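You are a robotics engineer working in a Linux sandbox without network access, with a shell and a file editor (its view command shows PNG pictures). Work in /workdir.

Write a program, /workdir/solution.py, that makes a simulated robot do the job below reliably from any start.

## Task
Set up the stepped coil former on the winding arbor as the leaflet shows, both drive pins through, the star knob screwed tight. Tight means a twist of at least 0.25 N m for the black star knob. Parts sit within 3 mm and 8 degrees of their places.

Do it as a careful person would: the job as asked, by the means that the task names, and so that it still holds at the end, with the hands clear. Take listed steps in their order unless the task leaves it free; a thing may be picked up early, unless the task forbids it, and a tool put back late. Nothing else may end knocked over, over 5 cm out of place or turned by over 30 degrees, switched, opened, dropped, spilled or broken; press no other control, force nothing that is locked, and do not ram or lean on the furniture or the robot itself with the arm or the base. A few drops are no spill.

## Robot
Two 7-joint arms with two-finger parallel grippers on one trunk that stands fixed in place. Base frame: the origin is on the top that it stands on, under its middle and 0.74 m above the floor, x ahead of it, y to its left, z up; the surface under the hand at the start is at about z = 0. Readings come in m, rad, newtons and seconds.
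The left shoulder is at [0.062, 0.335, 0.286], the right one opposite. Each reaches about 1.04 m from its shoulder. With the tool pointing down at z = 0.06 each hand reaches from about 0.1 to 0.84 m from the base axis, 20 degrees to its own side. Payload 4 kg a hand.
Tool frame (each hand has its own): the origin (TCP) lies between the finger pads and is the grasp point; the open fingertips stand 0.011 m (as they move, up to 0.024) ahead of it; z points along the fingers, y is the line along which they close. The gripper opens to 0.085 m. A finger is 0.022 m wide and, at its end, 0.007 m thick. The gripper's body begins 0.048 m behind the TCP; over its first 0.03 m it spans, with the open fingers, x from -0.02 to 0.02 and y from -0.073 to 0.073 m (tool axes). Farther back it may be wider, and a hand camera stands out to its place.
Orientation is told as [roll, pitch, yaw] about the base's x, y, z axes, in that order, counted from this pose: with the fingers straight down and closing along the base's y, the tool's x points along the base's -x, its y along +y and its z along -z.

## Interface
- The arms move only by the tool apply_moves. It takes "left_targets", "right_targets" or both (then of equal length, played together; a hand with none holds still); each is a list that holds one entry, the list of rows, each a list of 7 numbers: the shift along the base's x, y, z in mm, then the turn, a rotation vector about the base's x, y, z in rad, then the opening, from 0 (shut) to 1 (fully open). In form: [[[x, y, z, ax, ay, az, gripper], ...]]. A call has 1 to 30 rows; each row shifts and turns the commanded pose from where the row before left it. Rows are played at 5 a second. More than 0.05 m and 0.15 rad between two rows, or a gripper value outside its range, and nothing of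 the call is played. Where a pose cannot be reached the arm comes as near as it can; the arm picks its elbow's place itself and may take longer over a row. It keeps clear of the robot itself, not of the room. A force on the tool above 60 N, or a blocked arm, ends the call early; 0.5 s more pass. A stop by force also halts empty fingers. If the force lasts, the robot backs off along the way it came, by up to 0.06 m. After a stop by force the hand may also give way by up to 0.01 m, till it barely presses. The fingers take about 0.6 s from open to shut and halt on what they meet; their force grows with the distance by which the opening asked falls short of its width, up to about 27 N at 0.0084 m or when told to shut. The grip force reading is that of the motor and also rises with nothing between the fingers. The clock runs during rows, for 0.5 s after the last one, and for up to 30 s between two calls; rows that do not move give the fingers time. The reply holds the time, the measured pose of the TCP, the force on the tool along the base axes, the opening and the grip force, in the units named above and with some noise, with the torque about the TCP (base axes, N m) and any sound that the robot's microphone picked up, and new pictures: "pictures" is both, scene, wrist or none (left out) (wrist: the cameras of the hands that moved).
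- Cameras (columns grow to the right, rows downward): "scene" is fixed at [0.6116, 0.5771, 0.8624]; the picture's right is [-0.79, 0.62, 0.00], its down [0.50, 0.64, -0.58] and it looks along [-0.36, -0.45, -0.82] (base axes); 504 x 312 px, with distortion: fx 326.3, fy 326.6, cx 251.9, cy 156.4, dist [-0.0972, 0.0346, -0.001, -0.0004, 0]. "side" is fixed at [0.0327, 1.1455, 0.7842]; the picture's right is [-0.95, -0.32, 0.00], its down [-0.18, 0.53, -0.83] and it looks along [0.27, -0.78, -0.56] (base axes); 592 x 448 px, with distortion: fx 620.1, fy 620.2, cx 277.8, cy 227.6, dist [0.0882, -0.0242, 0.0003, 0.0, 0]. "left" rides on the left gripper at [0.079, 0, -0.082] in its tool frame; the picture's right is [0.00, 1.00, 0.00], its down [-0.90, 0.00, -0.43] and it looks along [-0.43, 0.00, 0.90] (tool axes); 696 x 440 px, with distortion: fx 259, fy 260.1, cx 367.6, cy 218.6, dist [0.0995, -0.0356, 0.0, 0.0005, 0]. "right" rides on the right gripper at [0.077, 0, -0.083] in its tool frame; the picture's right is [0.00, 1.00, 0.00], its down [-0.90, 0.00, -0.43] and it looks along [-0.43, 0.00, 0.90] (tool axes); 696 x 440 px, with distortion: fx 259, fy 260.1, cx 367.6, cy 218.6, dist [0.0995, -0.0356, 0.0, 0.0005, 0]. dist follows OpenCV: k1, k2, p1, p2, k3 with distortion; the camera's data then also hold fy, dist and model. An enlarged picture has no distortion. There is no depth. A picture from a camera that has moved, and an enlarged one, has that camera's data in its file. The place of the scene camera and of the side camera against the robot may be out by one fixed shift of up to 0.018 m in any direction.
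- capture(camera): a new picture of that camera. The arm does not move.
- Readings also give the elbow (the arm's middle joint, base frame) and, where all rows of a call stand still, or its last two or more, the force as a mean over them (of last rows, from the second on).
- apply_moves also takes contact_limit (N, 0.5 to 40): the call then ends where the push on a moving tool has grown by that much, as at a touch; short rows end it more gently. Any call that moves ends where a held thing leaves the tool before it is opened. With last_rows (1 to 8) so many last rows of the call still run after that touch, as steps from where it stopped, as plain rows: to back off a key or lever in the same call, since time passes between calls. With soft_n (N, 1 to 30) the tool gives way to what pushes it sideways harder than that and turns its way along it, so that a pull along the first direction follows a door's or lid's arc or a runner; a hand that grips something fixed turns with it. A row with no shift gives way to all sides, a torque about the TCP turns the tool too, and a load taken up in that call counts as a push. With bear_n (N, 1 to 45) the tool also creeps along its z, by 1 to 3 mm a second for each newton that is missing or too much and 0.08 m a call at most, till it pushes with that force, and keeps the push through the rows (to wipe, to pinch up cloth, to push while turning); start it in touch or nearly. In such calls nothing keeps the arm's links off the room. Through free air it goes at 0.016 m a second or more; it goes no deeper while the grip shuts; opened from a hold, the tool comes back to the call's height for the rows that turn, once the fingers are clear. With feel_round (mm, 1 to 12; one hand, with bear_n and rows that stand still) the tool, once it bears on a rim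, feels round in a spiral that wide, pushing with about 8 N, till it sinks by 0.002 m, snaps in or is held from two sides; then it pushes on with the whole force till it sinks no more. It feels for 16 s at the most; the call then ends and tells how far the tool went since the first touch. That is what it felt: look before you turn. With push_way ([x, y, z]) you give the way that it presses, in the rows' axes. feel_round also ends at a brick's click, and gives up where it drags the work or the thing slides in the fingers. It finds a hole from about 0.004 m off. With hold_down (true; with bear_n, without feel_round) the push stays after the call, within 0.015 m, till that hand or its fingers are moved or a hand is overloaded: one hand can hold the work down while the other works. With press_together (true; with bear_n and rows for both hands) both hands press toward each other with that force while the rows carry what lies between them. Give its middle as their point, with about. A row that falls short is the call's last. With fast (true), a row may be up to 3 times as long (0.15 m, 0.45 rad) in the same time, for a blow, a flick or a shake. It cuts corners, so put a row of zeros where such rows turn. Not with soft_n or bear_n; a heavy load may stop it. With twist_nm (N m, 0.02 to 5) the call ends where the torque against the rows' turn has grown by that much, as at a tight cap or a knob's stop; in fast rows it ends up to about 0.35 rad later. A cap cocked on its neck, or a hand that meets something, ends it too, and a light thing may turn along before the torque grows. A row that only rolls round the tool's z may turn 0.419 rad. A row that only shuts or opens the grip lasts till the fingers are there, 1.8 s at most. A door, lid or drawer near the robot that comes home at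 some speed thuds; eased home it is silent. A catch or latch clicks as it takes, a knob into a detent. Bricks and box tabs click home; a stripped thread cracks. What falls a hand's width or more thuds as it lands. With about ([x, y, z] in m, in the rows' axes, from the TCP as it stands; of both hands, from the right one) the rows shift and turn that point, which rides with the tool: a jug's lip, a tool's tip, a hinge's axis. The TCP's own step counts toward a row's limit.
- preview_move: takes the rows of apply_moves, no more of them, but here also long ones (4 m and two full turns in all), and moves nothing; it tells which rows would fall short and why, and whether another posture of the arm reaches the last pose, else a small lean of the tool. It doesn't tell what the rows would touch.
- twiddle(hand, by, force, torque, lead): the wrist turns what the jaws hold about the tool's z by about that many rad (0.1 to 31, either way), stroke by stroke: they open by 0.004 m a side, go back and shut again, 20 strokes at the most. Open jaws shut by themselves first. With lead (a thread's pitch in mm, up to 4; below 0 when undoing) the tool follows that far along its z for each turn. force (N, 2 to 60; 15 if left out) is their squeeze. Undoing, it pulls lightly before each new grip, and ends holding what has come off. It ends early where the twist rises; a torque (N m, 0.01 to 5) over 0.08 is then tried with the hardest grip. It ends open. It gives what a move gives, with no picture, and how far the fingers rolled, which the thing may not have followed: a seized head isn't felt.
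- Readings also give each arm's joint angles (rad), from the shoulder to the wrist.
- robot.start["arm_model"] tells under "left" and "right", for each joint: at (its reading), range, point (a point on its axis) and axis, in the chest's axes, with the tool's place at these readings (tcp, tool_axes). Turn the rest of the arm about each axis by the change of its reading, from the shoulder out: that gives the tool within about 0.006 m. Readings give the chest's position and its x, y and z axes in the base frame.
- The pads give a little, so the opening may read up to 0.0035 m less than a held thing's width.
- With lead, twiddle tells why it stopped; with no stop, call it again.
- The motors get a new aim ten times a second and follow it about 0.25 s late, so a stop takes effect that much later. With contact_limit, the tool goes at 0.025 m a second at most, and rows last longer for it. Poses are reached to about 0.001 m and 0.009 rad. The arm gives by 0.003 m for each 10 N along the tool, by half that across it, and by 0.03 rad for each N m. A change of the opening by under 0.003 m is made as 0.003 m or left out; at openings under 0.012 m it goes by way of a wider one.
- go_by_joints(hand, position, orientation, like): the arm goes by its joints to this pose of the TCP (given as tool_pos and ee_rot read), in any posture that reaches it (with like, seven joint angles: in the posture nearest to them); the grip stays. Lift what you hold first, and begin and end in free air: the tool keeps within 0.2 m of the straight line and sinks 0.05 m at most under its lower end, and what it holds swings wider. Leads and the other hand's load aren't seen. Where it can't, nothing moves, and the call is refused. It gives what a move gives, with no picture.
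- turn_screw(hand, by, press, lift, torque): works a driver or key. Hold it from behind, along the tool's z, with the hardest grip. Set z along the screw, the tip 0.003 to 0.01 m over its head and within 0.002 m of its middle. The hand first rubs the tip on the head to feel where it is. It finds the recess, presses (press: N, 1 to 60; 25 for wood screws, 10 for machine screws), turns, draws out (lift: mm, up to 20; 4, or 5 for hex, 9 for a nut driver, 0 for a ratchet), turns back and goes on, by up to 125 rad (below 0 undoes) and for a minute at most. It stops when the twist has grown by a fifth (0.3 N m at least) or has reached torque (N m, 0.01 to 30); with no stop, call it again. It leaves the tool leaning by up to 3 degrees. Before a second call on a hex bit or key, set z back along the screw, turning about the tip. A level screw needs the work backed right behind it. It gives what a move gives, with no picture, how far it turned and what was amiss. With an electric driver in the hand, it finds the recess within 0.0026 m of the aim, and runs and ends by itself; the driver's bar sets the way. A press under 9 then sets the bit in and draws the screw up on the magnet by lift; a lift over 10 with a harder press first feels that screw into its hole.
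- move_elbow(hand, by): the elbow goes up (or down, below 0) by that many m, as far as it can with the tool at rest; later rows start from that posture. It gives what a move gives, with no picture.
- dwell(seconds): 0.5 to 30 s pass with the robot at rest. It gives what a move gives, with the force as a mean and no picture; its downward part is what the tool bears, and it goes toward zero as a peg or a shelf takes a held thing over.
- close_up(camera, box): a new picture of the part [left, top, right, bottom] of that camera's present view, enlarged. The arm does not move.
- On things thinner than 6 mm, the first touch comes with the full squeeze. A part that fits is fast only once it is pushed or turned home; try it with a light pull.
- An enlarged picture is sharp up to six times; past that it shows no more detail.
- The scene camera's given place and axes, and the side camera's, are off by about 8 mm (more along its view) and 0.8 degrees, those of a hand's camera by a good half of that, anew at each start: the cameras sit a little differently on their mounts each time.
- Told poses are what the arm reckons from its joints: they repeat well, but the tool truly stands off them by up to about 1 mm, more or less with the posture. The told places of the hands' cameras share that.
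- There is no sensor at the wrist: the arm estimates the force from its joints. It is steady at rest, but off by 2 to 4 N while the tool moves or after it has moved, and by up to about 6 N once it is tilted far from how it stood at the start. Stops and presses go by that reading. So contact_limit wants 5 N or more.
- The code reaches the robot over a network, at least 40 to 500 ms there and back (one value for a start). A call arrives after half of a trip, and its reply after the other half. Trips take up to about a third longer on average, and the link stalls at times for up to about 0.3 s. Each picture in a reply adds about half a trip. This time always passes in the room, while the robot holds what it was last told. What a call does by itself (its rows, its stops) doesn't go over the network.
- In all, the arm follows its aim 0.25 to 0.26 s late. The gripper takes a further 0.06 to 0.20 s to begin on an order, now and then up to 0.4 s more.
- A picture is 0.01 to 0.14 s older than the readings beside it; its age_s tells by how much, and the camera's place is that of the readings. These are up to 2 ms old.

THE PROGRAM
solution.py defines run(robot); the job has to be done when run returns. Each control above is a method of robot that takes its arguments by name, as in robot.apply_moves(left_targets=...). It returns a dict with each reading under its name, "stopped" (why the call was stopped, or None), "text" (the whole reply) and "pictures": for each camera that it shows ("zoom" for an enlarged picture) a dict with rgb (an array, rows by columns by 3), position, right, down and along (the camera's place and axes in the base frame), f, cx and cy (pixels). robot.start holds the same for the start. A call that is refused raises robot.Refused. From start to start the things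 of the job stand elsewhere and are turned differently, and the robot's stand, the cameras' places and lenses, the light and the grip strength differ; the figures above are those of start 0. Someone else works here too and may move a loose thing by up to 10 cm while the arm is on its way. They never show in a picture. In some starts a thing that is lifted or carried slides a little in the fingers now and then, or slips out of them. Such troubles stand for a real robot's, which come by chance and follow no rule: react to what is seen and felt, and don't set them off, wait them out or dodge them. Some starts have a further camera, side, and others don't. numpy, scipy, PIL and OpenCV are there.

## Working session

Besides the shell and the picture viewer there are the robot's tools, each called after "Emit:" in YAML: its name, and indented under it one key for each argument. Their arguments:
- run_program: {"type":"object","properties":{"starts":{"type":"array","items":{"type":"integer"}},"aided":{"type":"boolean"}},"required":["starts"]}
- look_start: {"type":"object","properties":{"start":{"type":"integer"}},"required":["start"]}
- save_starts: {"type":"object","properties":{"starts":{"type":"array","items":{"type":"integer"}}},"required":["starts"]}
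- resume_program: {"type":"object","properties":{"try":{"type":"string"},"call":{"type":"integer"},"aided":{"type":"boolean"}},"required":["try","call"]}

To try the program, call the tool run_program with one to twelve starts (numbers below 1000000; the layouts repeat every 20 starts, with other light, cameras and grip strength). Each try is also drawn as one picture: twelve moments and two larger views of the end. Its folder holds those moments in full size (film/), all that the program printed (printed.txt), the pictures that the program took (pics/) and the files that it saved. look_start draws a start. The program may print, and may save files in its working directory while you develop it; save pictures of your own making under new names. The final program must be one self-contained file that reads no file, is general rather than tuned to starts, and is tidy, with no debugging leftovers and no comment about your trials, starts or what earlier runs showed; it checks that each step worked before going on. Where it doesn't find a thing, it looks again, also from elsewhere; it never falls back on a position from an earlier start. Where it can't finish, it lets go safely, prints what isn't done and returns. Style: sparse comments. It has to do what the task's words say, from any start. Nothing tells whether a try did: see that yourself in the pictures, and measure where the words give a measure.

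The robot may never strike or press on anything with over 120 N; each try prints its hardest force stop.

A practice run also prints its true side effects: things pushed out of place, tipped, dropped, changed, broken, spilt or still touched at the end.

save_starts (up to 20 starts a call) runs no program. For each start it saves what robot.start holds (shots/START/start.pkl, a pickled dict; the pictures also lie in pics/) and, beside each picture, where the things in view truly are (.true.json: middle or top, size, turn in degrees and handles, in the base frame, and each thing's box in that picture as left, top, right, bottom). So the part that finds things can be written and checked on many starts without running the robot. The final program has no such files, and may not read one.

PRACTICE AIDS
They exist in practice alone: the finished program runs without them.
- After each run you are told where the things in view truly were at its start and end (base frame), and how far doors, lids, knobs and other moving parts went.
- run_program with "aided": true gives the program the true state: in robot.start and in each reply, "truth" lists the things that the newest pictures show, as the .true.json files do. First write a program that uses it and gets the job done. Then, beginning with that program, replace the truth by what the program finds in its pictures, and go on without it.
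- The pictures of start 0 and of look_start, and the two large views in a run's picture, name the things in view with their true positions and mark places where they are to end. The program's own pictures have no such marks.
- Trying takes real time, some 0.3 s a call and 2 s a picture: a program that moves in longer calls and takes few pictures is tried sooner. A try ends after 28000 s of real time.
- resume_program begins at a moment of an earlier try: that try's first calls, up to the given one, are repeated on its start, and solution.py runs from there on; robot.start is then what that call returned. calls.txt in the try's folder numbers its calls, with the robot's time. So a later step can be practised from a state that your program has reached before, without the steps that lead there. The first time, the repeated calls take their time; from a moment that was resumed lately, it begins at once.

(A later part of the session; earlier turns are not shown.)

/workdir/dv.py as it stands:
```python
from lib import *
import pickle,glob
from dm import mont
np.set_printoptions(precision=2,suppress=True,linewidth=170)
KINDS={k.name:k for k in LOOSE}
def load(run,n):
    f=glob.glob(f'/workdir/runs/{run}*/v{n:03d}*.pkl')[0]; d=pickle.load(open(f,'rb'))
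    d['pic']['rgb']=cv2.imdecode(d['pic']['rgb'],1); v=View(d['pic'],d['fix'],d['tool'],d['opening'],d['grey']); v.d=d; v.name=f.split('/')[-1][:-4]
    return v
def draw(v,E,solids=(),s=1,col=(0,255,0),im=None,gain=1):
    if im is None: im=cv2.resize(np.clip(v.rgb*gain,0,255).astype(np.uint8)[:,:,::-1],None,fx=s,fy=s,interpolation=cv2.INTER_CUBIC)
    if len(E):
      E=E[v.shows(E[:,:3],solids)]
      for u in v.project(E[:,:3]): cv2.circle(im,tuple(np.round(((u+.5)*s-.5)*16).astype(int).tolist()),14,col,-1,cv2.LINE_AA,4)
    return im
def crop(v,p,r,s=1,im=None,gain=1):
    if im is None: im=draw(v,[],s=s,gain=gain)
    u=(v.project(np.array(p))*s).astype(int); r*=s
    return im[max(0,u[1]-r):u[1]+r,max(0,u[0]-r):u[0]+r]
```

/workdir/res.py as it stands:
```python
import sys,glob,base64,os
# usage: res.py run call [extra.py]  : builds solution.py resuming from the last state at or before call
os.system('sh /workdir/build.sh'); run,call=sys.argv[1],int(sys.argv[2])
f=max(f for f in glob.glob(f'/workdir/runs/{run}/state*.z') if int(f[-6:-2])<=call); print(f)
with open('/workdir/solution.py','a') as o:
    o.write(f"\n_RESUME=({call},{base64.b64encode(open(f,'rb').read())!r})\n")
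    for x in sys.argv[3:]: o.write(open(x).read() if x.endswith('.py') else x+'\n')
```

```bash
cd /workdir && ls && wc -l src/* dbg.py res.py m.py dv.py t7.py && cat build.sh && cat src/a_geom.py src/b_vis.py
```

```text
build.sh
dbg.py
dm.py
dv.py
exp1.py
exp2.py
exp3.py
exp4.py
exp5.py
explib.py
fix.pkl
g1.py
g2.py
g3.py
g4.py
geo.py
kin.py
lib.py
m.py
mont.py
old
pics
res.py
runs
shots
solution.py
src
start0
t1.py
t10.py
t11.py
t12.py
t13.py
t2.py
t3.py
t4.py
t5.py
t6.py
t7.py
t8.py
t9.py
tbl.py
tbl.txt
tbl2.py
v
x1.pkl
x2.pkl
x3.pkl
  312 src/a_geom.py
  242 src/b_vis.py
  130 src/c_arm.py
  229 src/d_bench.py
  187 src/e_plan.py
  167 src/f_work.py
  313 src/g_job.py
   95 dbg.py
    7 res.py
    6 m.py
   19 dv.py
   31 t7.py
 1738 total
#!/bin/sh
cd /workdir; cat src/[a-y]_*.py > lib.py; cat lib.py dbg.py > solution.py
"""Builds the stepped coil former on the winding arbor, working from the two hand cameras."""
import itertools
from functools import lru_cache

import cv2
import numpy as np
from scipy import fft, ndimage
from scipy.spatial.transform import Rotation

PI = np.pi
MM = 0.001


# ---------------------------------------------------------------- frames and solids

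def frame(position=(0, 0, 0), axes=np.eye(3)):
    T = np.eye(4)
    T[:3, :3] = axes
    T[:3, 3] = position
    return T


def shift(x=0.0, y=0.0, z=0.0):
    return frame((x, y, z))


def turn(axis, angle):
    c, s = np.cos(angle), np.sin(angle)
    i, j = {'x': (1, 2), 'y': (2, 0), 'z': (0, 1)}[axis]
    T = np.eye(4)
    T[i, i], T[i, j], T[j, i], T[j, j] = c, -s, s, c
    return T


def flat(x, y, z=0.0, yaw=0.0):
    return shift(x, y, z) @ turn('z', yaw)


def at_height(T, z):
    return shift(z=z - T[2, 3]) @ T


def nudge(six):
    return frame(six[:3], Rotation.from_rotvec(six[3:6]).as_matrix())


def inv(T):
    return frame(-T[:3, :3].T @ T[:3, 3], T[:3, :3].T)


def apply(T, points):
    return np.asarray(points, float) @ T[:3, :3].T + T[:3, 3]


def rotvec(T):
    return Rotation.from_matrix(T[:3, :3]).as_rotvec()


def yaw_of(T):
    return np.arctan2(T[1, 0], T[0, 0])


def lean_of(T):
    return np.arccos(np.clip(T[2, 2], -1, 1))


def apart(A, B):
    return np.linalg.norm(A[:2, 3] - B[:2, 3])


def angle_between(A, B):
    return np.arccos(np.clip((np.sum(A[:3, :3] * B[:3, :3]) - 1) / 2, -1, 1))


def wrap(angle, period=2 * PI):
    return (angle + period / 2) % period - period / 2


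def cheapest(options):
    return sorted(options, key=lambda option: option[0])


DOWN = turn('y', PI)


class Solid:
    """A prism with rounded upright corners; its pose is the middle of its foot."""

    def __init__(self, pose, length, width, height, corner=0.0):
        self.pose, self.size, self.corner = pose, (length, width, height), corner
        self.half = np.array(self.size) / 2
        self.local = inv(pose @ shift(z=height / 2))

    def moved(self, T):
        return Solid(T @ self.pose, *self.size, self.corner)

    def _distance(self, p):
        q = np.abs(p) - self.half
        side = q[..., :2] + self.corner
        side = np.linalg.norm(np.maximum(side, 0), axis=-1) + np.minimum(side.max(-1), 0) - self.corner
        q = np.stack([side, q[..., 2]], -1)
        return np.linalg.norm(np.maximum(q, 0), axis=-1) + np.minimum(q.max(-1), 0)

    def distance(self, points):
        return self._distance(apply(self.local, points))

    def hides(self, points, eye, margin):
        p = apply(self.local, points)
        ray = apply(self.local, eye) - p + 1e-12
        a, b = (-self.half - margin - p) / ray, (self.half + margin - p) / ray
        near, far = np.maximum(np.minimum(a, b).max(1), 0), np.minimum(np.maximum(a, b).min(1), 1)
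        hit = far > near
        t = near[hit, None] + (far - near)[hit, None] * np.linspace(0.05, 0.95, 7)
        hit[hit] = (self._distance(p[hit, None] + t[..., None] * ray[hit, None]) < margin).any(1)
        return hit

    def skin(self, step):
        counts = [max(2, int(np.ceil(s / step)) + 1) for s in self.size]
        grid = np.stack(np.meshgrid(*[np.linspace(-1, 1, n) for n in counts]), -1).reshape(-1, 3)
        p = grid[np.abs(grid).max(1) > 0.999] * self.half
        core = np.clip(p[:, :2], self.corner - self.half[:2], self.half[:2] - self.corner)
        out = p[:, :2] - core
        p[:, :2] = core + out * np.minimum(1, self.corner / (np.linalg.norm(out, axis=1, keepdims=True) + 1e-9))
        return apply(inv(self.local), p)


def rod(x, y, low, high, radius):
    return Solid(shift(x, y, low), 2 * radius, 2 * radius, high - low, radius)


def bar(a, b, width, thickness):
    """A solid from point a to point b, with its width along x as far as that can be."""
    a, b = np.array(a, float), np.array(b, float)
    length = np.linalg.norm(b - a)
    z = (b - a) / length
    y = np.cross(z, (1, 1e-6, 0))
    y /= np.linalg.norm(y)
    return Solid(frame(a, np.column_stack([np.cross(y, z), y, z])), width, thickness, length)


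def clearance(points, solids, enough=0.06):
    middle = points.mean(0)
    spread = np.linalg.norm(points - middle, axis=1).max()
    return min([enough] + [s.distance(points).min() for s in solids if s.distance(middle) < spread + enough])


# ---------------------------------------------------------------- the things of the job
# An edge is an array of rows: a point, then the edge's direction there.

def loop(xy, z):
    along = np.roll(xy, -1, 0) - np.roll(xy, 1, 0)
    along /= np.linalg.norm(along, axis=1, keepdims=True)
    return np.column_stack([xy, np.full(len(xy), z), along, np.zeros(len(xy))])


def ring(radius, z, count, x=0.0):
    a = np.arange(count) * 2 * PI / count
    return loop(np.column_stack([x + radius * np.cos(a), radius * np.sin(a)]), z)


def segment(a, b, count):
    a, b = np.array(a, float), np.array(b, float)
    points = a + np.outer((np.arange(count) + 0.5) / count, b - a)
    return np.column_stack([points, np.tile((b - a) / np.linalg.norm(b - a), (count, 1))])


def moved_edges(T, edges):
    return np.column_stack([apply(T, edges[:, :3]), edges[:, 3:] @ T[:3, :3].T])


def square(side, z, count):
    one = segment((side / 2, -0.36 * side, z), (side / 2, 0.36 * side, z), count)
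    return np.vstack([moved_edges(turn('z', k * PI / 2), one) for k in range(4)])


def rounded(length, width, corner, z):
    x, y = length / 2 - corner, width / 2 - corner
    a = (np.arange(9) + 0.5) * PI / 18
    quarter = [np.column_stack([x + corner * np.cos(a), y + corner * np.sin(a), np.full(9, z),
                                -np.sin(a), np.cos(a), np.zeros(9)]),
               segment((x, width / 2, z), (4 * MM, width / 2, z), 7)]
    if y > 2 * MM:
        quarter.append(segment((length / 2, 0, z), (length / 2, y, z), 3))
    return np.vstack([np.vstack(quarter) * (i, j, 1, i, j, 1) for i in (1, -1) for j in (1, -1)])


def star(z):
    a = np.arange(72) * PI / 36
    radius = 0.020 + 0.0029 * np.cos(6 * a)
    return loop(np.column_stack([radius * np.cos(a), radius * np.sin(a)]), z)


NO_EDGES = np.zeros((0, 6))
FLANGE, SHANK_TOP, TIP, STACK_TOP, PIN_OFFSET, HOLE = 0.022, 0.080, 0.115, 0.084, 0.021, 0.0125


class Kind:
    """A sort of thing. period: the turn after which it looks the same; tiers: (top rim, depth) of its steps."""

    def __init__(self, name, family, size, period, tiers, holes, solids, more=NO_EDGES):
        self.name, self.family, self.period, self.solids = name, family, period, solids
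        self.length, self.width, self.height = size
        self.span, self.tiers, self.holes = max(size), tiers, holes
        self.outline, depth = tiers[0]
        self.edges = np.vstack([self.outline, holes, more])
        self.middle = np.array([0, 0, self.height - depth / 2])
        self.core = self.outline[:, :3] * (0.72, 0.72, 0) + self.middle
        self.skin = np.vstack([s.skin(0.008) for s in solids])

    def at(self, pose):
        return [s.moved(pose) for s in self.solids]

    def edges_from(self, eye, whole=False):
        """The top rims; or, whole, all rims and the outlines of the sides from an eye in the kind's frame."""
        if not whole:
            return self.edges
        parts = [self.holes, moved_edges(shift(z=-self.height), self.holes)]
        for rim, depth in self.tiers:
            ray = rim[:, :2] - eye[:2]
            bearing = np.arctan2(ray @ (eye[1], -eye[0]), -ray @ eye[:2])
            parts += [rim, moved_edges(shift(z=-depth), rim)]
            parts += [segment(p, p - (0, 0, depth), int(depth / 0.002)) for p in rim[[bearing.argmin(), bearing.argmax()], :3]]
        return np.vstack(parts)


class Pin(Kind):
    def edges_from(self, eye, whole=False):
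        top, neck = ring(0.007, 0.0832, 48), ring(0.007, 0.0705, 48)
        taper, point = ring(0.003, 0.005, 32), ring(0.0012, 0, 32)
        parts = [top[top[:, 0] < -0.001], neck[neck[:, 0] > 0.001],
                 taper[np.abs(taper[:, 0] - 0.0015) < 0.001], point[point[:, 0] > 0.0008]]
        for side in (1, -1):
            parts += [segment((0, side * 0.007, 0.071), (0, side * 0.007, 0.083), 6),
                      segment((0, side * 0.003, 0.006), (0, side * 0.003, 0.062), 14)]
        return moved_edges(turn('z', np.arctan2(eye[1], eye[0])), np.vstack(parts))


def pin_holes(z):
    return np.vstack([ring(0.00355, z, 16, x) for x in (PIN_OFFSET, -PIN_OFFSET)])


def slab(name, length, width, height, corner):
    return Kind(name, name.split()[-1], (length, width, height), PI, [(rounded(length, width, corner, height), height)],
                np.vstack([square(HOLE, height, 6), pin_holes(height)]), [Solid(np.eye(4), length, width, height, corner)])


LARGE_PLATE = slab('large cheek plate', 0.116, 0.056, 0.005, 0.020)
MEDIUM_PLATE = slab('medium cheek plate', 0.100, 0.050, 0.005, 0.017)
SMALL_PLATE = slab('small cheek plate', 0.084, 0.044, 0.005, 0.014)
LARGE_BLOCK = slab('large former block', 0.100, 0.042, 0.014, 0.0205)
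MEDIUM_BLOCK = slab('medium former block', 0.084, 0.036, 0.014, 0.0175)
SMALL_BLOCK = slab('small former block', 0.068, 0.030, 0.014, 0.0145)
COLLAR = Kind('brass collar', 'collar', (0.024, 0.024, 0.016), 0, [(ring(0.012, 0.016, 48), 0.016)],
              ring(0.0062, 0.016, 24), [rod(0, 0, 0, 0.016, 0.012)])
KNOB = Kind('star knob', 'knob', (0.046, 0.044, 0.024), PI / 3, [(star(0.024), 0.013), (ring(0.011, 0.011, 36), 0.011)],
            ring(0.0053, 0.024, 24), [rod(0, 0, 0, 0.024, 0.011), rod(0, 0, 0.011, 0.024, 0.022)])
PIN = Pin('drive pin', 'pin', (0.014, 0.014, 0.084), 0, [(ring(0.007, 0.084, 32), 0.014)], NO_EDGES,
          [rod(0, 0, 0, 0.005, 0.0012), rod(0, 0, 0.005, 0.070, 0.003), rod(0, 0, 0.070, 0.084, 0.007)])
ARBOR = Kind('winding arbor', 'arbor', (0.124, 0.124, FLANGE), PI,
             [(np.vstack([ring(0.062, 0.010, 90), ring(0.044, FLANGE, 60)]), 0.012)], pin_holes(FLANGE),
             [rod(0, 0, 0, 0.010, 0.062), rod(0, 0, 0, FLANGE, 0.044),
              Solid(np.eye(4), 0.012, 0.012, SHANK_TOP), rod(0, 0, 0, TIP, 0.005)],
             np.vstack([segment((x, y, 0.030), (x, y, SHANK_TOP), 8) for x in (-0.006, 0.006) for y in (-0.006, 0.006)]))
STACK = [LARGE_PLATE, LARGE_BLOCK, LARGE_PLATE, MEDIUM_BLOCK, MEDIUM_PLATE, SMALL_BLOCK, SMALL_PLATE]


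def ways_to_lie(kind):
    """Orientations that a fallen thing may have, closely enough spaced for a search."""
    steps = np.radians(np.arange(0, 181, 15))
    if kind in STACK:
        leans = [turn('y', a) @ turn('x', b) for a in steps[1:-1] - PI / 2 for b in steps[1:] - PI / 2
                 if abs(a) < 0.3 or abs(a) + abs(b) < 1.4]
    elif kind is PIN:
        leans = [turn('y', a) for a in np.radians((0, 30, 55, 72, 87, 100, 115))]
    else:
        spins = np.arange(4) * kind.period / 4 if kind.period else [0]
        leans = [turn('y', a) @ turn('z', b) for a in steps[:13 if kind is KNOB else 7] for b in spins]
    yaws = np.arange(0, PI if kind in STACK else 2 * PI, 0.06 if kind is PIN else 0.08 if kind in STACK else 0.15)
    return [turn('z', yaw) @ lean @ shift(*-kind.middle) for lean in leans for yaw in yaws]


# ---------------------------------------------------------------- the gripper

def tip_reach(opening):
    """How far the fingertips stand ahead of the TCP."""
    return np.sqrt(0.0575 ** 2 - (opening / 2 - 0.0057) ** 2) - 0.0328


def gripper_solids(opening):
    tip, half = tip_reach(opening), opening / 2
    solids = [Solid(shift(z=-0.100), 0.040, 0.075, 0.052), rod(0, 0, -0.165, -0.092, 0.039),
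              Solid(shift(-0.048, 0, -0.130), 0.024, 0.050, 0.048)]
    for s in (1, -1):
        knuckle = (0, s * (half + 0.0255), tip - 0.051)
        solids += [Solid(shift(0, s * (half + 0.004), tip - 0.0375), 0.022, 0.008, 0.0375),
                   bar((0, s * (half + 0.006), tip - 0.008), (0, s * (half + 0.011), tip - 0.042), 0.015, 0.007),
                   bar((0, s * (half + 0.006), tip - 0.040), knuckle, 0.027, 0.012),
                   bar(knuckle, (0, s * (0.056 + 0.07 * opening), -0.064 - 0.28 * opening), 0.027, 0.012),
                   bar((0, s * (half + 0.0075), tip - 0.042), (0, s * 0.0132, -0.0775), 0.039, 0.012)]
    return solids


@lru_cache(None)
def _gripper_points(millimetres):
    upper = [Solid(shift(0.087, 0, -0.115), 0.036, 0.028, 0.040), Solid(shift(0.055, 0, -0.125), 0.040, 0.014, 0.028),
             Solid(shift(0.058, 0, -0.190), 0.046, 0.094, 0.055), rod(0, 0, -0.350, -0.165, 0.046)]
    return np.vstack([s.skin(0.008) for s in gripper_solids(millimetres * MM)] + [s.skin(0.02) for s in upper])


def gripper_points(opening):
    return _gripper_points(int(round(opening / MM)))


# ---------------------------------------------------------------- seeing

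def camera_pose(picture):
    axes = np.column_stack([picture['right'], picture['down'], picture['along']])
    return frame(picture['position'], Rotation.from_matrix(axes).as_matrix())


def pixels(lens, q):
    depth = np.maximum(q[..., 2], 1e-3)
    x, y = q[..., 0] / depth, q[..., 1] / depth
    if 'dist' in lens:
        k1, k2, p1, p2, k3 = lens['dist']
        r2 = np.minimum(x * x + y * y, 2.6)
        k = 1 + r2 * (k1 + r2 * (k2 + r2 * k3))
        x, y = x * k + 2 * p1 * x * y + p2 * (r2 + 2 * x * x), y * k + p1 * (r2 + 2 * y * y) + 2 * p2 * x * y
    return np.stack([lens['cx'] + lens['f'] * x, lens['cy'] + lens.get('fy', lens['f']) * y], -1)


def sample(image, uv, how=cv2.INTER_LINEAR):
    grid = uv.astype(np.float32)
    grid = grid[None] if grid.ndim == 2 else grid
    out = cv2.remap(image, grid[..., 0], grid[..., 1], how, borderMode=cv2.BORDER_REPLICATE)
    return out[0] if uv.ndim == 2 else out


def lattice(plane, half, step):
    xs, ys = (np.arange(-int(h / step), int(h / step) + 1) * step for h in half)
    return apply(plane, np.stack(np.meshgrid(xs, ys, [0]), -1)[:, :, 0]), xs, ys


def directions(image, spread, noise):
    """Edge directions as complex numbers (doubled angles) of strength 0 to 1."""
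    gx, gy = (cv2.Sobel(image, -1, 1 - k, k) / 8 for k in (0, 1))
    strongest = ndimage.maximum_filter((gx * gx + gy * gy).sum(2), spread)
    return (((gx + 1j * gy) ** 2).sum(2) / (strongest + noise ** 2)).astype(np.complex64)


class View:
    """One picture of a hand camera, with the gripper masked out."""

    def __init__(self, picture, fix, tool, opening, grey=None):
        self.lens, self.told, self.tool = picture, camera_pose(picture), tool
        self.camera = self.told @ fix
        self.rgb = picture['rgb'].astype(np.float32)
        self.smooth = cv2.GaussianBlur(self.rgb, (0, 0), 1.0)
        self.free = np.ones(self.rgb.shape[:2], np.uint8)
        for solid in gripper_solids(opening):
            q = apply(inv(self.camera) @ tool, solid.skin(0.02))
            q = q[q[:, 2] > 0.02]
            if len(q) > 2:
                cv2.fillConvexPoly(self.free, cv2.convexHull(pixels(picture, q).astype(np.int32)), 0)
        self.free = cv2.erode(self.free, np.ones((9, 9), np.uint8), borderValue=0, borderType=cv2.BORDER_CONSTANT)
        self.grey = grey

    def project(self, points, camera=None):
        return pixels(self.lens, apply(inv(self.camera if camera is None else camera), points))

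    def shows(self, points, solids=(), margin=-0.3 * MM):
        seen = sample(self.free, self.project(points), cv2.INTER_NEAREST) > 0
        for solid in solids:
            seen &= ~solid.hides(points, self.eye, margin)
        return seen

    @property
    def eye(self):
        return self.camera[:3, 3]

    def edges(self, kind, pose, whole=False):
        return kind.edges_from(apply(inv(pose), self.eye), whole)

    def scale(self, point):
        return self.lens['f'] / np.linalg.norm(point - self.eye)

    def along_ray(self, point, height):
        return self.eye + (point - self.eye) * (height - self.eye[2]) / (point[2] - self.eye[2])

    def colours(self, points):
        """Rows of: log brightness, red over green, green over blue; all against the bench top."""
        c = np.log(sample(self.smooth, self.project(points)) + 4) - self.grey
        return np.stack([c.mean(-1), c[..., 0] - c[..., 1], c[..., 1] - c[..., 2]], -1)

    def bench_grey(self):
        points = np.stack(np.meshgrid(np.arange(0.12, 0.45, 0.01), np.arange(-0.5, 0.5, 0.01), [0]), -1).reshape(-1, 3)
        c = np.log(sample(self.smooth, self.project(points[self.shows(points)])) + 4)
        warmth = c[:, 0] - c[:, 2]
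        return np.median(c[warmth <= np.percentile(warmth, 50)], 0)

    def blobs(self, plane, half, colour, solids=()):
        """The middles and areas of the patches of a colour that the solids do not cover, laid out on a plane."""
        points = lattice(plane, half, MM)[0]
        mask = colour(*np.moveaxis(self.colours(points), -1, 0)) & self.shows(points)
        if mask.any():
            mask[mask] = self.shows(points[mask], solids, 3 * MM)
        mask = cv2.morphologyEx(mask.astype(np.uint8), cv2.MORPH_OPEN, np.ones((4, 4), np.uint8))
        _, _, stats, middles = cv2.connectedComponentsWithStats(mask)
        return [(points[int(round(v)), int(round(u))], area * MM * MM) for (u, v), area in zip(middles[1:], stats[1:, 4])]

    def matcher(self, plane, half, reach, step):
        """Lays the picture out on a plane. Gives the shifts along it, and a function that tells for each shift
        how well weighted edges, given in the plane's frame, lie on the picture's."""
        points, xs, ys = lattice(plane, np.add(half, reach + 4 * step), step)
        uv, eye = self.project(points), apply(inv(plane), self.eye)
        source = cv2.GaussianBlur(self.rgb, (0, 0), max(0.5, 0.5 * step * self.scale(plane[:3, 3])))
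        field = directions(cv2.GaussianBlur(np.log(sample(source, uv) + 20), (0, 0), 0.7), 3, 0.03)
        shape = [fft.next_fast_len(n) for n in field.shape]
        spectrum = fft.fft2(field * sample(self.free, uv, cv2.INTER_NEAREST), shape)
        rows, columns = np.nonzero(np.abs(ys) <= half[1])[0], np.nonzero(np.abs(xs) <= half[0])[0]

        def cast(p):
            return (eye[:2] + (p[:, :2] - eye[:2]) * eye[2] / (eye[2] - p[:, 2:3])) @ (1, 1j) / step

        def match(edges, weights):
            at = cast(edges[:, :3])
            along = (cast(edges[:, :3] + 1e-4 * edges[:, 3:]) - at) * step / 1e-4
            weights = weights * np.abs(along)
            mark = np.zeros(shape, np.complex64)
            np.add.at(mark, (np.round(at.imag).astype(int) % shape[0], np.round(at.real).astype(int) % shape[1]),
                      -weights * np.exp(2j * np.angle(along)) / weights.sum())
            return fft.ifft2(spectrum * fft.fft2(mark).conj()).real[np.ix_(rows, columns)]

        return xs[columns], ys[rows], match

    def search(self, kind, plane, half, step, yaws=None, count=1, floor=0.2):
        """Matches an upright kind over a patch of the plane of its top; gives (score, pose), best first."""
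        xs, ys, match = self.matcher(plane, half, kind.length / 2, step)
        if yaws is None:
            yaws = np.arange(0, kind.period, 4 * step / kind.length) if kind.period else [0.0]
        rims = np.vstack([kind.outline, kind.holes])
        weights = np.r_[np.ones(len(kind.outline)), np.full(len(kind.holes), 0.6)]
        best, best_yaw = np.full((len(ys), len(xs)), -1.0), np.zeros((len(ys), len(xs)))
        for yaw in yaws:
            score = match(moved_edges(flat(0, 0, -kind.height, yaw), rims), weights)
            best_yaw[score > best] = yaw
            best = np.maximum(best, score)
        peaks = (best > floor) & (best == ndimage.maximum_filter(best, int(kind.width / 2 / step)))
        found = sorted(zip(best[peaks], *np.nonzero(peaks)), reverse=True)[:count]
        return [(s, plane @ flat(xs[j], ys[i], -kind.height, best_yaw[i, j])) for s, i, j in found]

    def guesses(self, kind, place, levels, count=16):
        """The likeliest poses of a thing that lies any way near a place, on a floor at one of the levels."""
        plane, found = shift(*place), []
        xs, ys, match = self.matcher(plane, (0.03, 0.03), kind.span * (1 if kind is PIN else 0.6), max(MM, kind.length / 55))
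        for way in ways_to_lie(kind):
            eye = apply(inv(plane @ way), self.eye)
            edges = kind.edges_from(eye, True)
            edges = edges[~np.any([s.hides(edges[:, :3], eye, -0.3 * MM) for s in kind.solids], 0)]
            for height in np.array(levels) - apply(way, kind.skin)[:, 2].min():
                score = match(moved_edges(shift(*self.along_ray(place, height) - place) @ way, edges), 1.0)
                i, j = np.unravel_index(score.argmax(), score.shape)
                found.append((-score[i, j], shift(*self.along_ray(place + (xs[j], ys[i], 0), height)) @ way))
        poses = []
        for _, pose in cheapest(found)[:20 * count]:
            if all(np.abs(apply(pose - other, kind.outline[:, :3])).max() > 0.05 * kind.span for other in poses):
                poses.append(pose)
        return poses[:count]

    def best_of(self, edges, poses, step=0.7 * MM):
        """The one of many poses whose edges lie best on the picture's."""
        sigma = max(0.8, step * self.scale(apply(poses[0], edges[:, :3].mean(0))))
        field = directions(cv2.GaussianBlur(np.log(self.rgb + 20), (0, 0), sigma), int(2 * sigma) | 1, 0.02 / sigma)
        field = np.dstack([field.real, field.imag]) * self.free[..., None]
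        points, along = (np.einsum('nij,mj->nmi', poses[:, :3, :3], e) for e in (edges[:, :3], edges[:, 3:]))
        points += poses[:, None, :3, 3]
        uv = self.project(points)
        along = (self.project(points + 1e-4 * along) - uv) @ (1, 1j)
        match = -(sample(field, uv) @ (1, 1j)) * along.conj() / (along + 1e-12)
        return poses[match.real.mean(1).argmax()]

    def trace(self, edges, reach, solids=()):
        """Finds each visible edge point in the picture, at most reach pixels across from where it should be."""
        index = np.nonzero(self.shows(edges[:, :3], solids))[0] if len(edges) else np.zeros(0, int)
        if not len(index):
            return index, np.zeros((0, 2)), np.zeros((0, 2)), 0
        uv = self.project(edges[index, :3])
        along = self.project(edges[index, :3] + 1e-4 * edges[index, 3:]) - uv
        along /= np.linalg.norm(along, axis=1, keepdims=True) + 1e-12
        across = along[:, ::-1] * (1, -1)
        steps = np.arange(-reach - 1, reach + 1.01, 0.5)
        line = uv[:, None] + steps[:, None] * across[:, None]
        profile = sum(sample(self.smooth, line + k * along[:, None], cv2.INTER_CUBIC) for k in (-1.5, 0, 1.5)) / 3
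        slope = np.linalg.norm(profile[:, 2:] - profile[:, :-2], axis=2)
        a, b, c, steps = slope[:, :-2], slope[:, 1:-1], slope[:, 2:], steps[2:-2]
        merit = np.where((b >= a) & (b >= c), np.sqrt(b), 0) * np.exp(-0.7 * (steps / reach) ** 2)
        pick = np.arange(len(index)), merit.argmax(1)
        a, b, c = a[pick], b[pick], c[pick]
        offset = steps[pick[1]] + 0.25 * np.clip((a - c) / (a - 2 * b + c - 1e-6), -1, 1)
        good = (merit[pick] > 0) & (b > 1.2 + 0.012 * profile.mean((1, 2)))
        return index[good], (uv + offset[:, None] * across)[good], across[good], len(index)


def fit(views, kind, pose, slack, others=(), reach=1.6 * MM, whole=False):
    """Refines a pose so that the kind's edges lie on the pictures'. slack: how far each of its six
    coordinates is expected to be out. Gives the pose and the share of the edges that was met."""
    edges, slack = [view.edges(kind, pose, whole) for view in views], np.array(slack, float)
    scale = np.mean([view.scale(apply(pose, kind.middle)) for view in views])
    x = np.zeros(6)

    def misses(x):
        now = pose @ nudge(x * slack)
        return np.concatenate([((view.project(apply(now, e[index, :3])) - uv) * across).sum(1)
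                               for view, e, (index, uv, across, _) in zip(views, edges, traces)])

    for width in np.maximum(np.geomspace(reach * scale, 2, 4), 2):
        now = pose @ nudge(x * slack)
        traces = [view.trace(moved_edges(now, e), width, kind.at(now) + list(others)) for view, e in zip(views, edges)]
        if min(len(trace[0]) for trace in traces) < 10:
            return pose, 0.0
        x, miss = adjust(misses, x, 0.25 * width)
    met = np.sum(np.abs(miss) < max(0.7, 0.25 * MM * scale * len(views)))
    return pose @ nudge(x * slack), met / sum(max(trace[3], 0.3 * len(e)) for trace, e in zip(traces, edges))


def adjust(misses, x, width, trust=1.0):
    """Least squares that gives up on misses far over width, and holds x near zero."""
    for _ in range(4):
        miss = misses(x)
        J = np.column_stack([(misses(x + 1e-3 * e) - miss) / 1e-3 for e in np.eye(len(x))])
        weight = trust / (1 + (miss / width) ** 2)
        x = x - np.linalg.solve(J.T @ (J * weight[:, None]) + np.eye(len(x)), J.T @ (miss * weight) + x)
    return x, misses(x)


def solve_mount(views, poses):
    """The camera's true seat on the hand, and the arbor's pose, from several views of the arbor."""
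    start = flat(*np.mean([p[:2, 3] for p in poses], 0), 0, yaw_of(poses[0]))
    slack = np.array([4 * MM] * 3 + [0.008] * 3 + [0.02, 0.02, 0, 0, 0, 0.1])
    x = np.zeros(12)

    def misses(x):
        points = apply(start @ nudge((x * slack)[6:]), ARBOR.edges[:, :3])
        return np.concatenate([((v.project(points[i], v.told @ nudge(x * slack)) - uv) * across).sum(1)
                               for v, (i, uv, across, _) in zip(views, traces)])

    for width in (20, 2, 0.6, 0.6):
        traces = [v.trace(moved_edges(p, ARBOR.edges), 2.5, ARBOR.at(p)) for v, p in zip(views, poses)]
        x, miss = adjust(misses, x, width, 0.3)
        if width < 1:
            poses = [start @ nudge((x * slack)[6:])] * len(views)
            for v in views:
                v.camera = v.told @ nudge(x * slack)
    return nudge(x * slack), poses[0], np.sum(np.abs(miss) < 1) / max(1, sum(t[3] for t in traces))
```

```bash
cd /workdir && cat src/c_arm.py src/d_bench.py
```

```text
# ---------------------------------------------------------------- the arms

OPEN = 0.085
SHOULDER, UPPER_ARM, FOREARM, HAND = np.array([0.06, -0.33, 0.2857]), 0.421, 0.3146, 0.31


class Trouble(Exception):
    """A step did not work and may be tried again. place: where the thing in work is to be looked for anew."""

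    def __init__(self, text, place=None):
        super().__init__(text)
        self.place = place


class Arm:
    def __init__(self, robot, name):
        self.robot, self.name, self.side = robot, name, 1 if name == 'right' else -1
        self.model, self.chest = robot.start['arm_model'][name], np.array(robot.start['chest position'])
        self.read(robot.start)
        self.opening = min(self.width, OPEN)
        self.lens = robot.start['pictures'][name]
        self.mount = inv(self.pose) @ camera_pose(self.lens)
        self.fix, self.grey, self.hold = np.eye(4), None, None

    def read(self, reply):
        axes = Rotation.from_euler('xyz', reply[self.name + '_ee_rot']).as_matrix()
        self.pose = frame(reply[self.name + '_tool_pos'], axes) @ DOWN
        self.width, self.force, self.joints = (
            np.array(reply[f'{self.name}_{key}']) for key in ('grip_width', 'force', 'joint angles'))
        self.stopped, self.text = reply['stopped'], reply['text']

    def posture(self, pose):
        """Joint angles for a pose with the elbow straight above the line to the wrist; None out of reach."""
        wrist = pose[:3, 3] - HAND * pose[:3, 2] - SHOULDER * (1, self.side, 1)
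        a, b, d = UPPER_ARM, FOREARM, np.linalg.norm(wrist)
        if not 0.248 < d < 0.715:
            return None
        elbow = PI - np.arccos((a * a + b * b - d * d) / (2 * a * b))
        shoulder = np.arccos(wrist[2] / d) - np.arccos((a * a + d * d - b * b) / (2 * a * d))
        heading = np.arctan2(wrist[1], wrist[0])
        M = inv(turn('z', heading) @ turn('y', shoulder + elbow)) @ pose
        roll, bend, spin = np.arctan2(M[1, 2], M[0, 2]), lean_of(M), np.arctan2(M[2, 1], M[2, 0])
        if abs(roll) > 2:
            roll, bend, spin = wrap(roll + PI), -bend, wrap(spin + PI)
        s = self.side
        return np.array([s * heading, shoulder, 0, elbow, -s * roll, bend, s * spin])

    def forward(self, joints):
        """The tool's pose, and points along the arm, at these joint angles."""
        T, points = shift(*self.chest), []
        for angle, at, point, axis in zip(joints, *(np.array(self.model[k]) for k in ('at', 'point', 'axis'))):
            points.append(apply(T, point))
            T = T @ shift(*point) @ nudge(np.r_[0, 0, 0, axis * (angle - at)]) @ shift(*-point)
        return T @ frame(self.model['tcp'], np.transpose(self.model['tool_axes'])), np.array(points[2:])

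    def rows(self, start, target, step):
        move, spin = target[:3, 3] - start[:3, 3], rotvec(target @ inv(start))
        count = int(max(1, np.ceil(np.linalg.norm(move) / step), np.ceil(np.linalg.norm(spin) / 0.12)))
        return [[*(move / count / MM).tolist(), *(spin / count).tolist(), self.opening / OPEN]] * count

    def play(self, rows, **options):
        for first in range(0, len(rows), 30):
            self.read(self.robot.apply_moves(**{self.name + '_targets': [rows[first:first + 30]]},
                                             pictures='none', **options))
            if self.stopped:
                break
        self.check_hold()

    def check_hold(self):
        if self.hold and self.stopped:
            self.width = self.robot.dwell(seconds=0.8)[self.name + '_grip_width']
        if self.hold and abs(self.width - self.hold.width) > 0.005:
            name, self.hold = self.hold.kind.name, None
            raise Trouble(f'the {name} slipped out of the fingers', self.pose[:3, 3])

    def still(self, count):
        return [[0.0] * 6 + [self.opening / OPEN]] * count

    def move(self, target, step=0.025, **options):
        self.play(self.rows(self.pose, target, step) + self.still(1), **options)
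        if self.stopped:
            raise Trouble(f'the {self.name} arm was stopped: {self.stopped}')

    def creep(self, *legs, limit=8):
        """Goes through (pose, metres a row) legs, and stops at a touch."""
        starts = [self.pose] + [pose for pose, _ in legs]
        rows = [row for start, (pose, step) in zip(starts, legs) for row in self.rows(start, pose, step)]
        self.play(rows + self.still(1), contact_limit=limit)

    def settle(self, target, tolerance=0.35 * MM):
        for _ in range(3):
            off = inv(target) @ self.pose
            if np.linalg.norm(off[:3, 3]) < tolerance and np.linalg.norm(rotvec(off)) < 0.006:
                return
            self.move(target)

    def grip(self, opening):
        self.opening, self.hold = float(np.clip(opening, 0, OPEN)), None
        self.play(self.still(2))

    def reaches(self, target):
        rows = self.rows(self.pose, target, 0.04)[:30]
        return 'fall short' not in self.robot.preview_move(**{self.name + '_targets': [rows]})['text']

    def swing(self, target):
        angles = Rotation.from_matrix((target @ DOWN)[:3, :3]).as_euler('xyz')
        joints = self.posture(target)
        try:
            self.read(self.robot.go_by_joints(hand=self.name, position=target[:3, 3].tolist(), orientation=angles.tolist(),
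                                              like=(self.joints if joints is None else joints).tolist()))
        except self.robot.Refused as refusal:
            raise Trouble(f'the {self.name} arm cannot get there: {refusal}')
        self.check_hold()
        if self.stopped:
            raise Trouble(f'the {self.name} arm was stopped: {self.stopped}')

    def look(self, point=None, radius=0.0):
        """A picture of all that the camera sees, or an enlarged one round a point."""
        if point is None:
            picture = self.robot.capture(camera=self.name)['pictures'][self.name]
        else:
            q = apply(inv(self.pose @ self.mount @ self.fix), point)
            size = np.array(self.lens['rgb'].shape[1::-1])
            half = np.clip(self.lens['f'] * radius / max(q[2], 0.03), 40, 350)
            middle = np.clip(pixels(self.lens, q), 20, size - 20)
            box = np.r_[np.maximum(middle - half, 0), np.minimum(middle + half, size)]
            picture = self.robot.close_up(camera=self.name, box=[int(b) for b in box])['pictures']['zoom']
        return View(picture, self.fix, camera_pose(picture) @ inv(self.mount), float(self.width), self.grey)


# ---------------------------------------------------------------- what lies where

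COLOUR = {
    'plate': lambda light, red, yellow: (red > 0.15) & (red - yellow > -0.02) & (red - yellow < 0.45),
    'block': lambda light, red, yellow: (light > 0.05) & (abs(yellow - 0.275) < 0.175) & (abs(yellow - red - 0.115) < 0.135),
    'collar': lambda light, red, yellow: (yellow > 0.3) & (yellow - red > 0.2),
    'knob': lambda light, red, yellow: (light < -0.1) & (abs(red) < 0.15) & (abs(yellow) < 0.12),
    'black': lambda light, red, yellow: (light < -0.5) & (abs(red) < 0.15) & (abs(yellow) < 0.12),
    'pin': lambda light, red, yellow: red - yellow > 0.38,
    'arbor': lambda light, red, yellow: (abs(red) < 0.2) & (abs(yellow) < 0.2),
}
LOOSE = list(dict.fromkeys(STACK)) + [PIN, COLLAR, KNOB]
RIBS, PIN_FOOT = 0.016, 0.004
LEVELS = {'plate': (RIBS, 0.0), 'pin': (PIN_FOOT,)}
LEAFLET_SLOPE = np.radians(63)
WHOLE_BENCH = np.array([0.34, -0.05]), (0.33, 0.62)
BOARD = [Solid(np.eye(4), 0.28, 0.17, 0.008)] + [Solid(shift(x), 0.008, 0.16, RIBS) for x in (-0.1, -0.044, 0.044, 0.1)]
HOLDER = [Solid(np.eye(4), 0.092, 0.032, 0.04), Solid(np.eye(4), 0.128, 0.026, 0.006)]
ROBOT = [rod(0.06, -0.33, 0, 0.33, 0.05), rod(0.06, 0.33, 0, 0.33, 0.05), rod(0, 0, 0, 0.05, 0.048),
         rod(0, 0, 0, 0.09, 0.038), Solid(shift(-0.02, 0, 0.08), 0.19, 0.06, 0.03),
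         bar((0.015, 0, 0.1), (-0.12, 0, 0.7), 0.05, 0.05)]


class Thing:
    """examined: its whole pose was found from two sides, as it may not stand upright."""

    def __init__(self, kind, pose, score=1.0, examined=False):
        self.kind, self.pose, self.score, self.examined = kind, pose, score, examined

    @property
    def place(self):
        return apply(self.pose, self.kind.middle)

    def shown_in(self, view, solids=()):
        """Whether the view has a clear sight of the place, and the thing's colour is there."""
        core = apply(self.pose, self.kind.core)
        return COLOUR[self.kind.family](*np.median(view.colours(core), 0)) and view.shows(core, solids).mean() > 0.7

    def overlaps(self, other):
        if self.kind is not other.kind and (self.examined or other.examined):
            return False
        return np.linalg.norm((self.place - other.place)[:2]) < 0.35 * (self.kind.width + other.kind.width)


def nearest_level(kind, pose):
    return min(LEVELS.get(kind.family, ()) + (0.0,), key=lambda z: abs(z - pose[2, 3]))


def measure(view, kind, pose, solids, reach=1.6 * MM):
    """Refines the pose of an upright thing; a plate or block may also lie a little askew."""
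    spin = 0.08 if kind.period else 0
    if kind in STACK:
        pose, share = fit([view], kind, pose, (3 * MM, 3 * MM, 4 * MM, 0.05, 0.05, spin), solids, reach)
        level = nearest_level(kind, pose)
        if abs(level - pose[2, 3]) > 0.002 + 0.012 * np.linalg.norm(pose[:3, 3] - view.eye) or lean_of(pose) > 0.07:
            return pose, 0.9 * share
        pose = flat(*view.along_ray(pose[:3, 3], level), yaw_of(pose))
    return fit([view], kind, pose, (3 * MM, 3 * MM, 0, 0, 0, spin), solids, reach)


def find(view, kind, centre, half, solids=(), levels=None, step=2 * MM):
    """All upright things of a kind that a view shows on a patch of the bench."""
    found = []
    for level in levels or LEVELS.get(kind.family, (0.0,)):
        if kind is PIN:
            heads = view.blobs(flat(*centre[:2], level + PIN.middle[2]), half, COLOUR['pin'])
            guesses = [(0.6, flat(*middle[:2], level)) for middle, area in heads if 8e-5 < area < 5e-4]
        else:
            guesses = view.search(kind, flat(*centre[:2], level + kind.height), half, step, count=80)
        for score, pose in guesses:
            if Thing(kind, pose).shown_in(view, solids):
                pose, share = measure(view, kind, pose, solids, 1.5 * step)
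                if share > 0.5 and score * share > 0.22:
                    unlikely = kind.family == 'plate' and pose[2, 3] < RIBS / 2
                    found.append(Thing(kind, pose, score * share * (0.75 if unlikely else 1)))
    return found


def identify(views, kind, place, levels, solids):
    """The whole pose of a thing that lies any way near a place, from two views; None if it is not there."""
    slack, best = (3 * MM, 3 * MM, 3 * MM, 0.1, 0.1, 0.1 if kind.period else 0), (0.5, None)
    for view, other in (views, views[::-1]):
        for pose in view.guesses(kind, place, levels):
            pose = fit([view], kind, pose, slack, solids, 3 * MM, True)[0]
            middle = apply(pose, kind.middle)
            slides = [shift(*view.along_ray(middle, middle[2] + z) - middle) @ pose for z in np.arange(-12, 13) * MM]
            pose = other.best_of(other.edges(kind, pose), np.array(slides))
            for reach in (3 * MM, 1.5 * MM):
                pose, share = fit(views, kind, pose, slack, solids, reach, True)
            possible = apply(pose, kind.skin)[:, 2].min() > -0.003 and clearance(apply(pose, kind.core), solids) > -MM
            if share > best[0] and possible and any(Thing(kind, pose).shown_in(v, solids) for v in views):
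                best = share, pose
        if best[0] > 0.8:
            break
    pose = best[1]
    if pose is None:
        return None
    if pose[2, 2] < 0 and kind not in (PIN, KNOB):
        pose = pose @ shift(z=kind.height) @ turn('x', PI)
    if lean_of(pose) < 0.06 and abs(nearest_level(kind, pose) - pose[2, 3]) < 0.002:
        pose = flat(*apply(pose, kind.middle)[:2], nearest_level(kind, pose), yaw_of(pose))
    return Thing(kind, pose, np.inf, True)


def distinct(things):
    kept = []
    for thing in sorted(things, key=lambda t: -t.score):
        if not any(thing.overlaps(other) for other in kept):
            kept.append(thing)
    return kept


def find_leaflet(views):
    """The leaflet's lower front edge: the pose at which it is white inside its borders and not outside."""
    def border(inset):
        up = np.r_[np.full(20, inset), np.tile(np.linspace(0.02, 0.2, 8), 2)]
        across = np.r_[np.linspace(-0.19, 0.19, 20), np.repeat([inset - 0.21, 0.21 - inset], 8)]
        slope = np.where(up > 0, LEAFLET_SLOPE, 0)
        return np.column_stack([up * np.cos(slope), across, up * np.sin(slope)])

    def white(view, points):
        c = view.colours(points)
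        return np.clip(c[..., 0] / 0.4, 0, 1) * (np.abs(c[..., 1:]).max(-1) < 0.18)

    best = 0, 0.55, 0.0, 0.0
    for reach, step, inset in ((np.array([0.2, 0.36, 0.6]), (0.01, 0.02, 0.05), 0.014),
                               (np.array([0.015, 0.03, 0.06]), (0.003, 0.005, 0.012), 0.005)):
        xs, ys, yaws = (np.arange(-r, r, s) + b for r, s, b in zip(reach, step, best[1:]))
        places = np.stack(np.meshgrid(xs, ys, [0]), -1).reshape(-1, 1, 3)
        scored = []
        for yaw in yaws:
            inner, outer = (places + apply(turn('z', yaw), border(i)) for i in (inset, -inset))
            gain = sum((white(v, inner) - white(v, outer)) * v.shows(inner) * v.shows(outer) for v in views).sum(1)
            scored.append((gain.max(), *places[gain.argmax(), 0, :2], yaw))
        best = max(scored)
    return flat(best[1], best[2], 0, best[3]) if best[0] > 8 else None


class Bench:
    """What the robot knows of the bench: the fixed solids, the loose things and what is on the arbor."""

    def __init__(self, arbor, leaflet):
        x, y = arbor[:2, 3]
        self.arbor, self.things, self.mounted = arbor, [], []
        self.holder, self.board, self.board_votes = [], [], 1
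        self.leaflet = Solid(leaflet @ turn('y', PI / 2 - LEAFLET_SLOPE) @ shift(0.065), 0.14, 0.44, 0.297)
        self.walls = [Solid(shift(x, y - 0.8, -0.1), 3, 0.4, 1.5), Solid(shift(x + 0.6, y, -0.1), 0.4, 3, 1.5)]
        self.reels = [Solid(shift(x + 0.34, y + 0.48 * side), 0.1, 0.19, 0.082) for side in (1, -1)]

    def tall(self):
        return [self.leaflet] + self.walls + ROBOT

    def on_arbor(self):
        return [s for kind, seat in [(ARBOR, np.eye(4))] + self.mounted for s in kind.at(self.arbor @ seat)]

    def screens(self):
        return self.tall() + self.reels + self.holder + self.on_arbor()

    def solids(self, but=None):
        loose = [s for thing in self.things if thing is not but for s in thing.kind.at(thing.pose)]
        return self.screens() + self.board + loose

    def known(self, kind):
        return [thing for thing in self.things if thing.kind is kind]

    def left_over(self, kind):
        return STACK.count(kind) + {PIN: 2, COLLAR: 1, KNOB: 1}.get(kind, 0) - sum(k is kind for k, _ in self.mounted)

    def levels(self, place):
        """The heights of the bench and of the highest things on which something near this place may lie."""
        tops = [(s, s.pose[2, 3] + s.size[2]) for s in self.solids() if lean_of(s.pose) < 0.1]
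        near = {round(top, 3) for s, top in tops if top < 0.105 and s.distance(np.r_[place[:2], top]) < 0.015}
        return [0.0] + sorted(near)[-2:]

    def suspects(self, view, kind, near):
        """Places that have a kind's colour with nothing known to account for it, the nearest first."""
        others = [(t.kind, t.pose) for t in self.things] + [(k, self.arbor @ seat) for k, seat in self.mounted]
        alike = [s for k, pose in others if k.family == kind.family for s in k.at(pose)]
        if kind.family == 'block':
            alike += self.holder + self.board
        blobs = view.blobs(flat(*WHOLE_BENCH[0], 0.005), WHOLE_BENCH[1], COLOUR['black' if kind is KNOB else kind.family],
                           self.tall() + self.reels + alike)
        places = [middle for middle, area in blobs if area > max(6e-5, 0.08 * kind.length * kind.width)]
        return sorted(places, key=lambda place: np.linalg.norm(place[:2] - near[:2]))

    def update(self, things):
        things = distinct(things)
        self.things = [t for kind in LOOSE for t in [t for t in things if t.kind is kind][:self.left_over(kind)]]

    def notice(self, views, centre, half):
        """Brings the list of loose things up to date from what these views show of a patch."""
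        screens, seen = self.screens(), []
        for view, kind in itertools.product(views, filter(self.left_over, LOOSE)):
            for thing in find(view, kind, centre, half, screens):
                thing.score /= np.sqrt(np.linalg.norm(thing.pose[:3, 3] - view.eye))
                seen.append(thing)
        for thing in self.things:
            rim = apply(thing.pose, thing.kind.outline[:, :3])
            inside = np.all(np.abs(thing.place[:2] - centre[:2]) < np.array(half) - 0.005)
            sights = [thing.shown_in(v) for v in views if inside and v.shows(rim, screens).all()]
            thing.score *= 0.5 if sights else 1
            if thing.examined or all(sights):
                seen.append(thing)
        self.update(seen)
        self.place_stands()

    def refind_arbor(self, view):
        """Finds the arbor after it was moved; its turn shows in what is uppermost on it."""
        for _, pose in view.search(ARBOR, flat(*self.arbor[:2, 3], FLANGE), (0.12, 0.12), MM, [yaw_of(self.arbor)]):
            kind, seat = ([(ARBOR, np.eye(4))] + self.mounted[:len(STACK)])[-1]
            turned = np.array([pose @ turn('z', yaw) for yaw in np.arange(-PI / 2, PI / 2, 0.01)])
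            self.arbor = view.best_of(moved_edges(seat, kind.edges), turned)

    def place_stands(self):
        """Puts the pin holder and the board where the parts on them show them to be."""
        pins = [t.pose[:3, 3] for t in self.known(PIN) if not t.examined]
        if len(pins) == 2 and not self.holder and abs(np.linalg.norm(pins[0] - pins[1]) - 0.044) < 0.01:
            pose = flat(*np.mean(pins, 0)[:2], 0, np.arctan2(*(pins[0] - pins[1])[1::-1]))
            self.holder = [s.moved(pose) for s in HOLDER]
        middles = [t.pose @ shift(x, y) for t in self.things if t.kind.family == 'plate' and t.pose[2, 3] > RIBS / 2
                   for x in (0.072, -0.072) for y in (0.045, -0.045)]
        for middle in middles:
            votes = [m for m in middles if apart(m, middle) < 0.012]
            if len(votes) > self.board_votes:
                yaw = np.angle(sum(np.exp(2j * yaw_of(m)) for m in votes)) / 2
                self.board = [s.moved(flat(*np.mean(votes, 0)[:2, 3], 0, yaw)) for s in BOARD]
                self.board_votes = len(votes)
```

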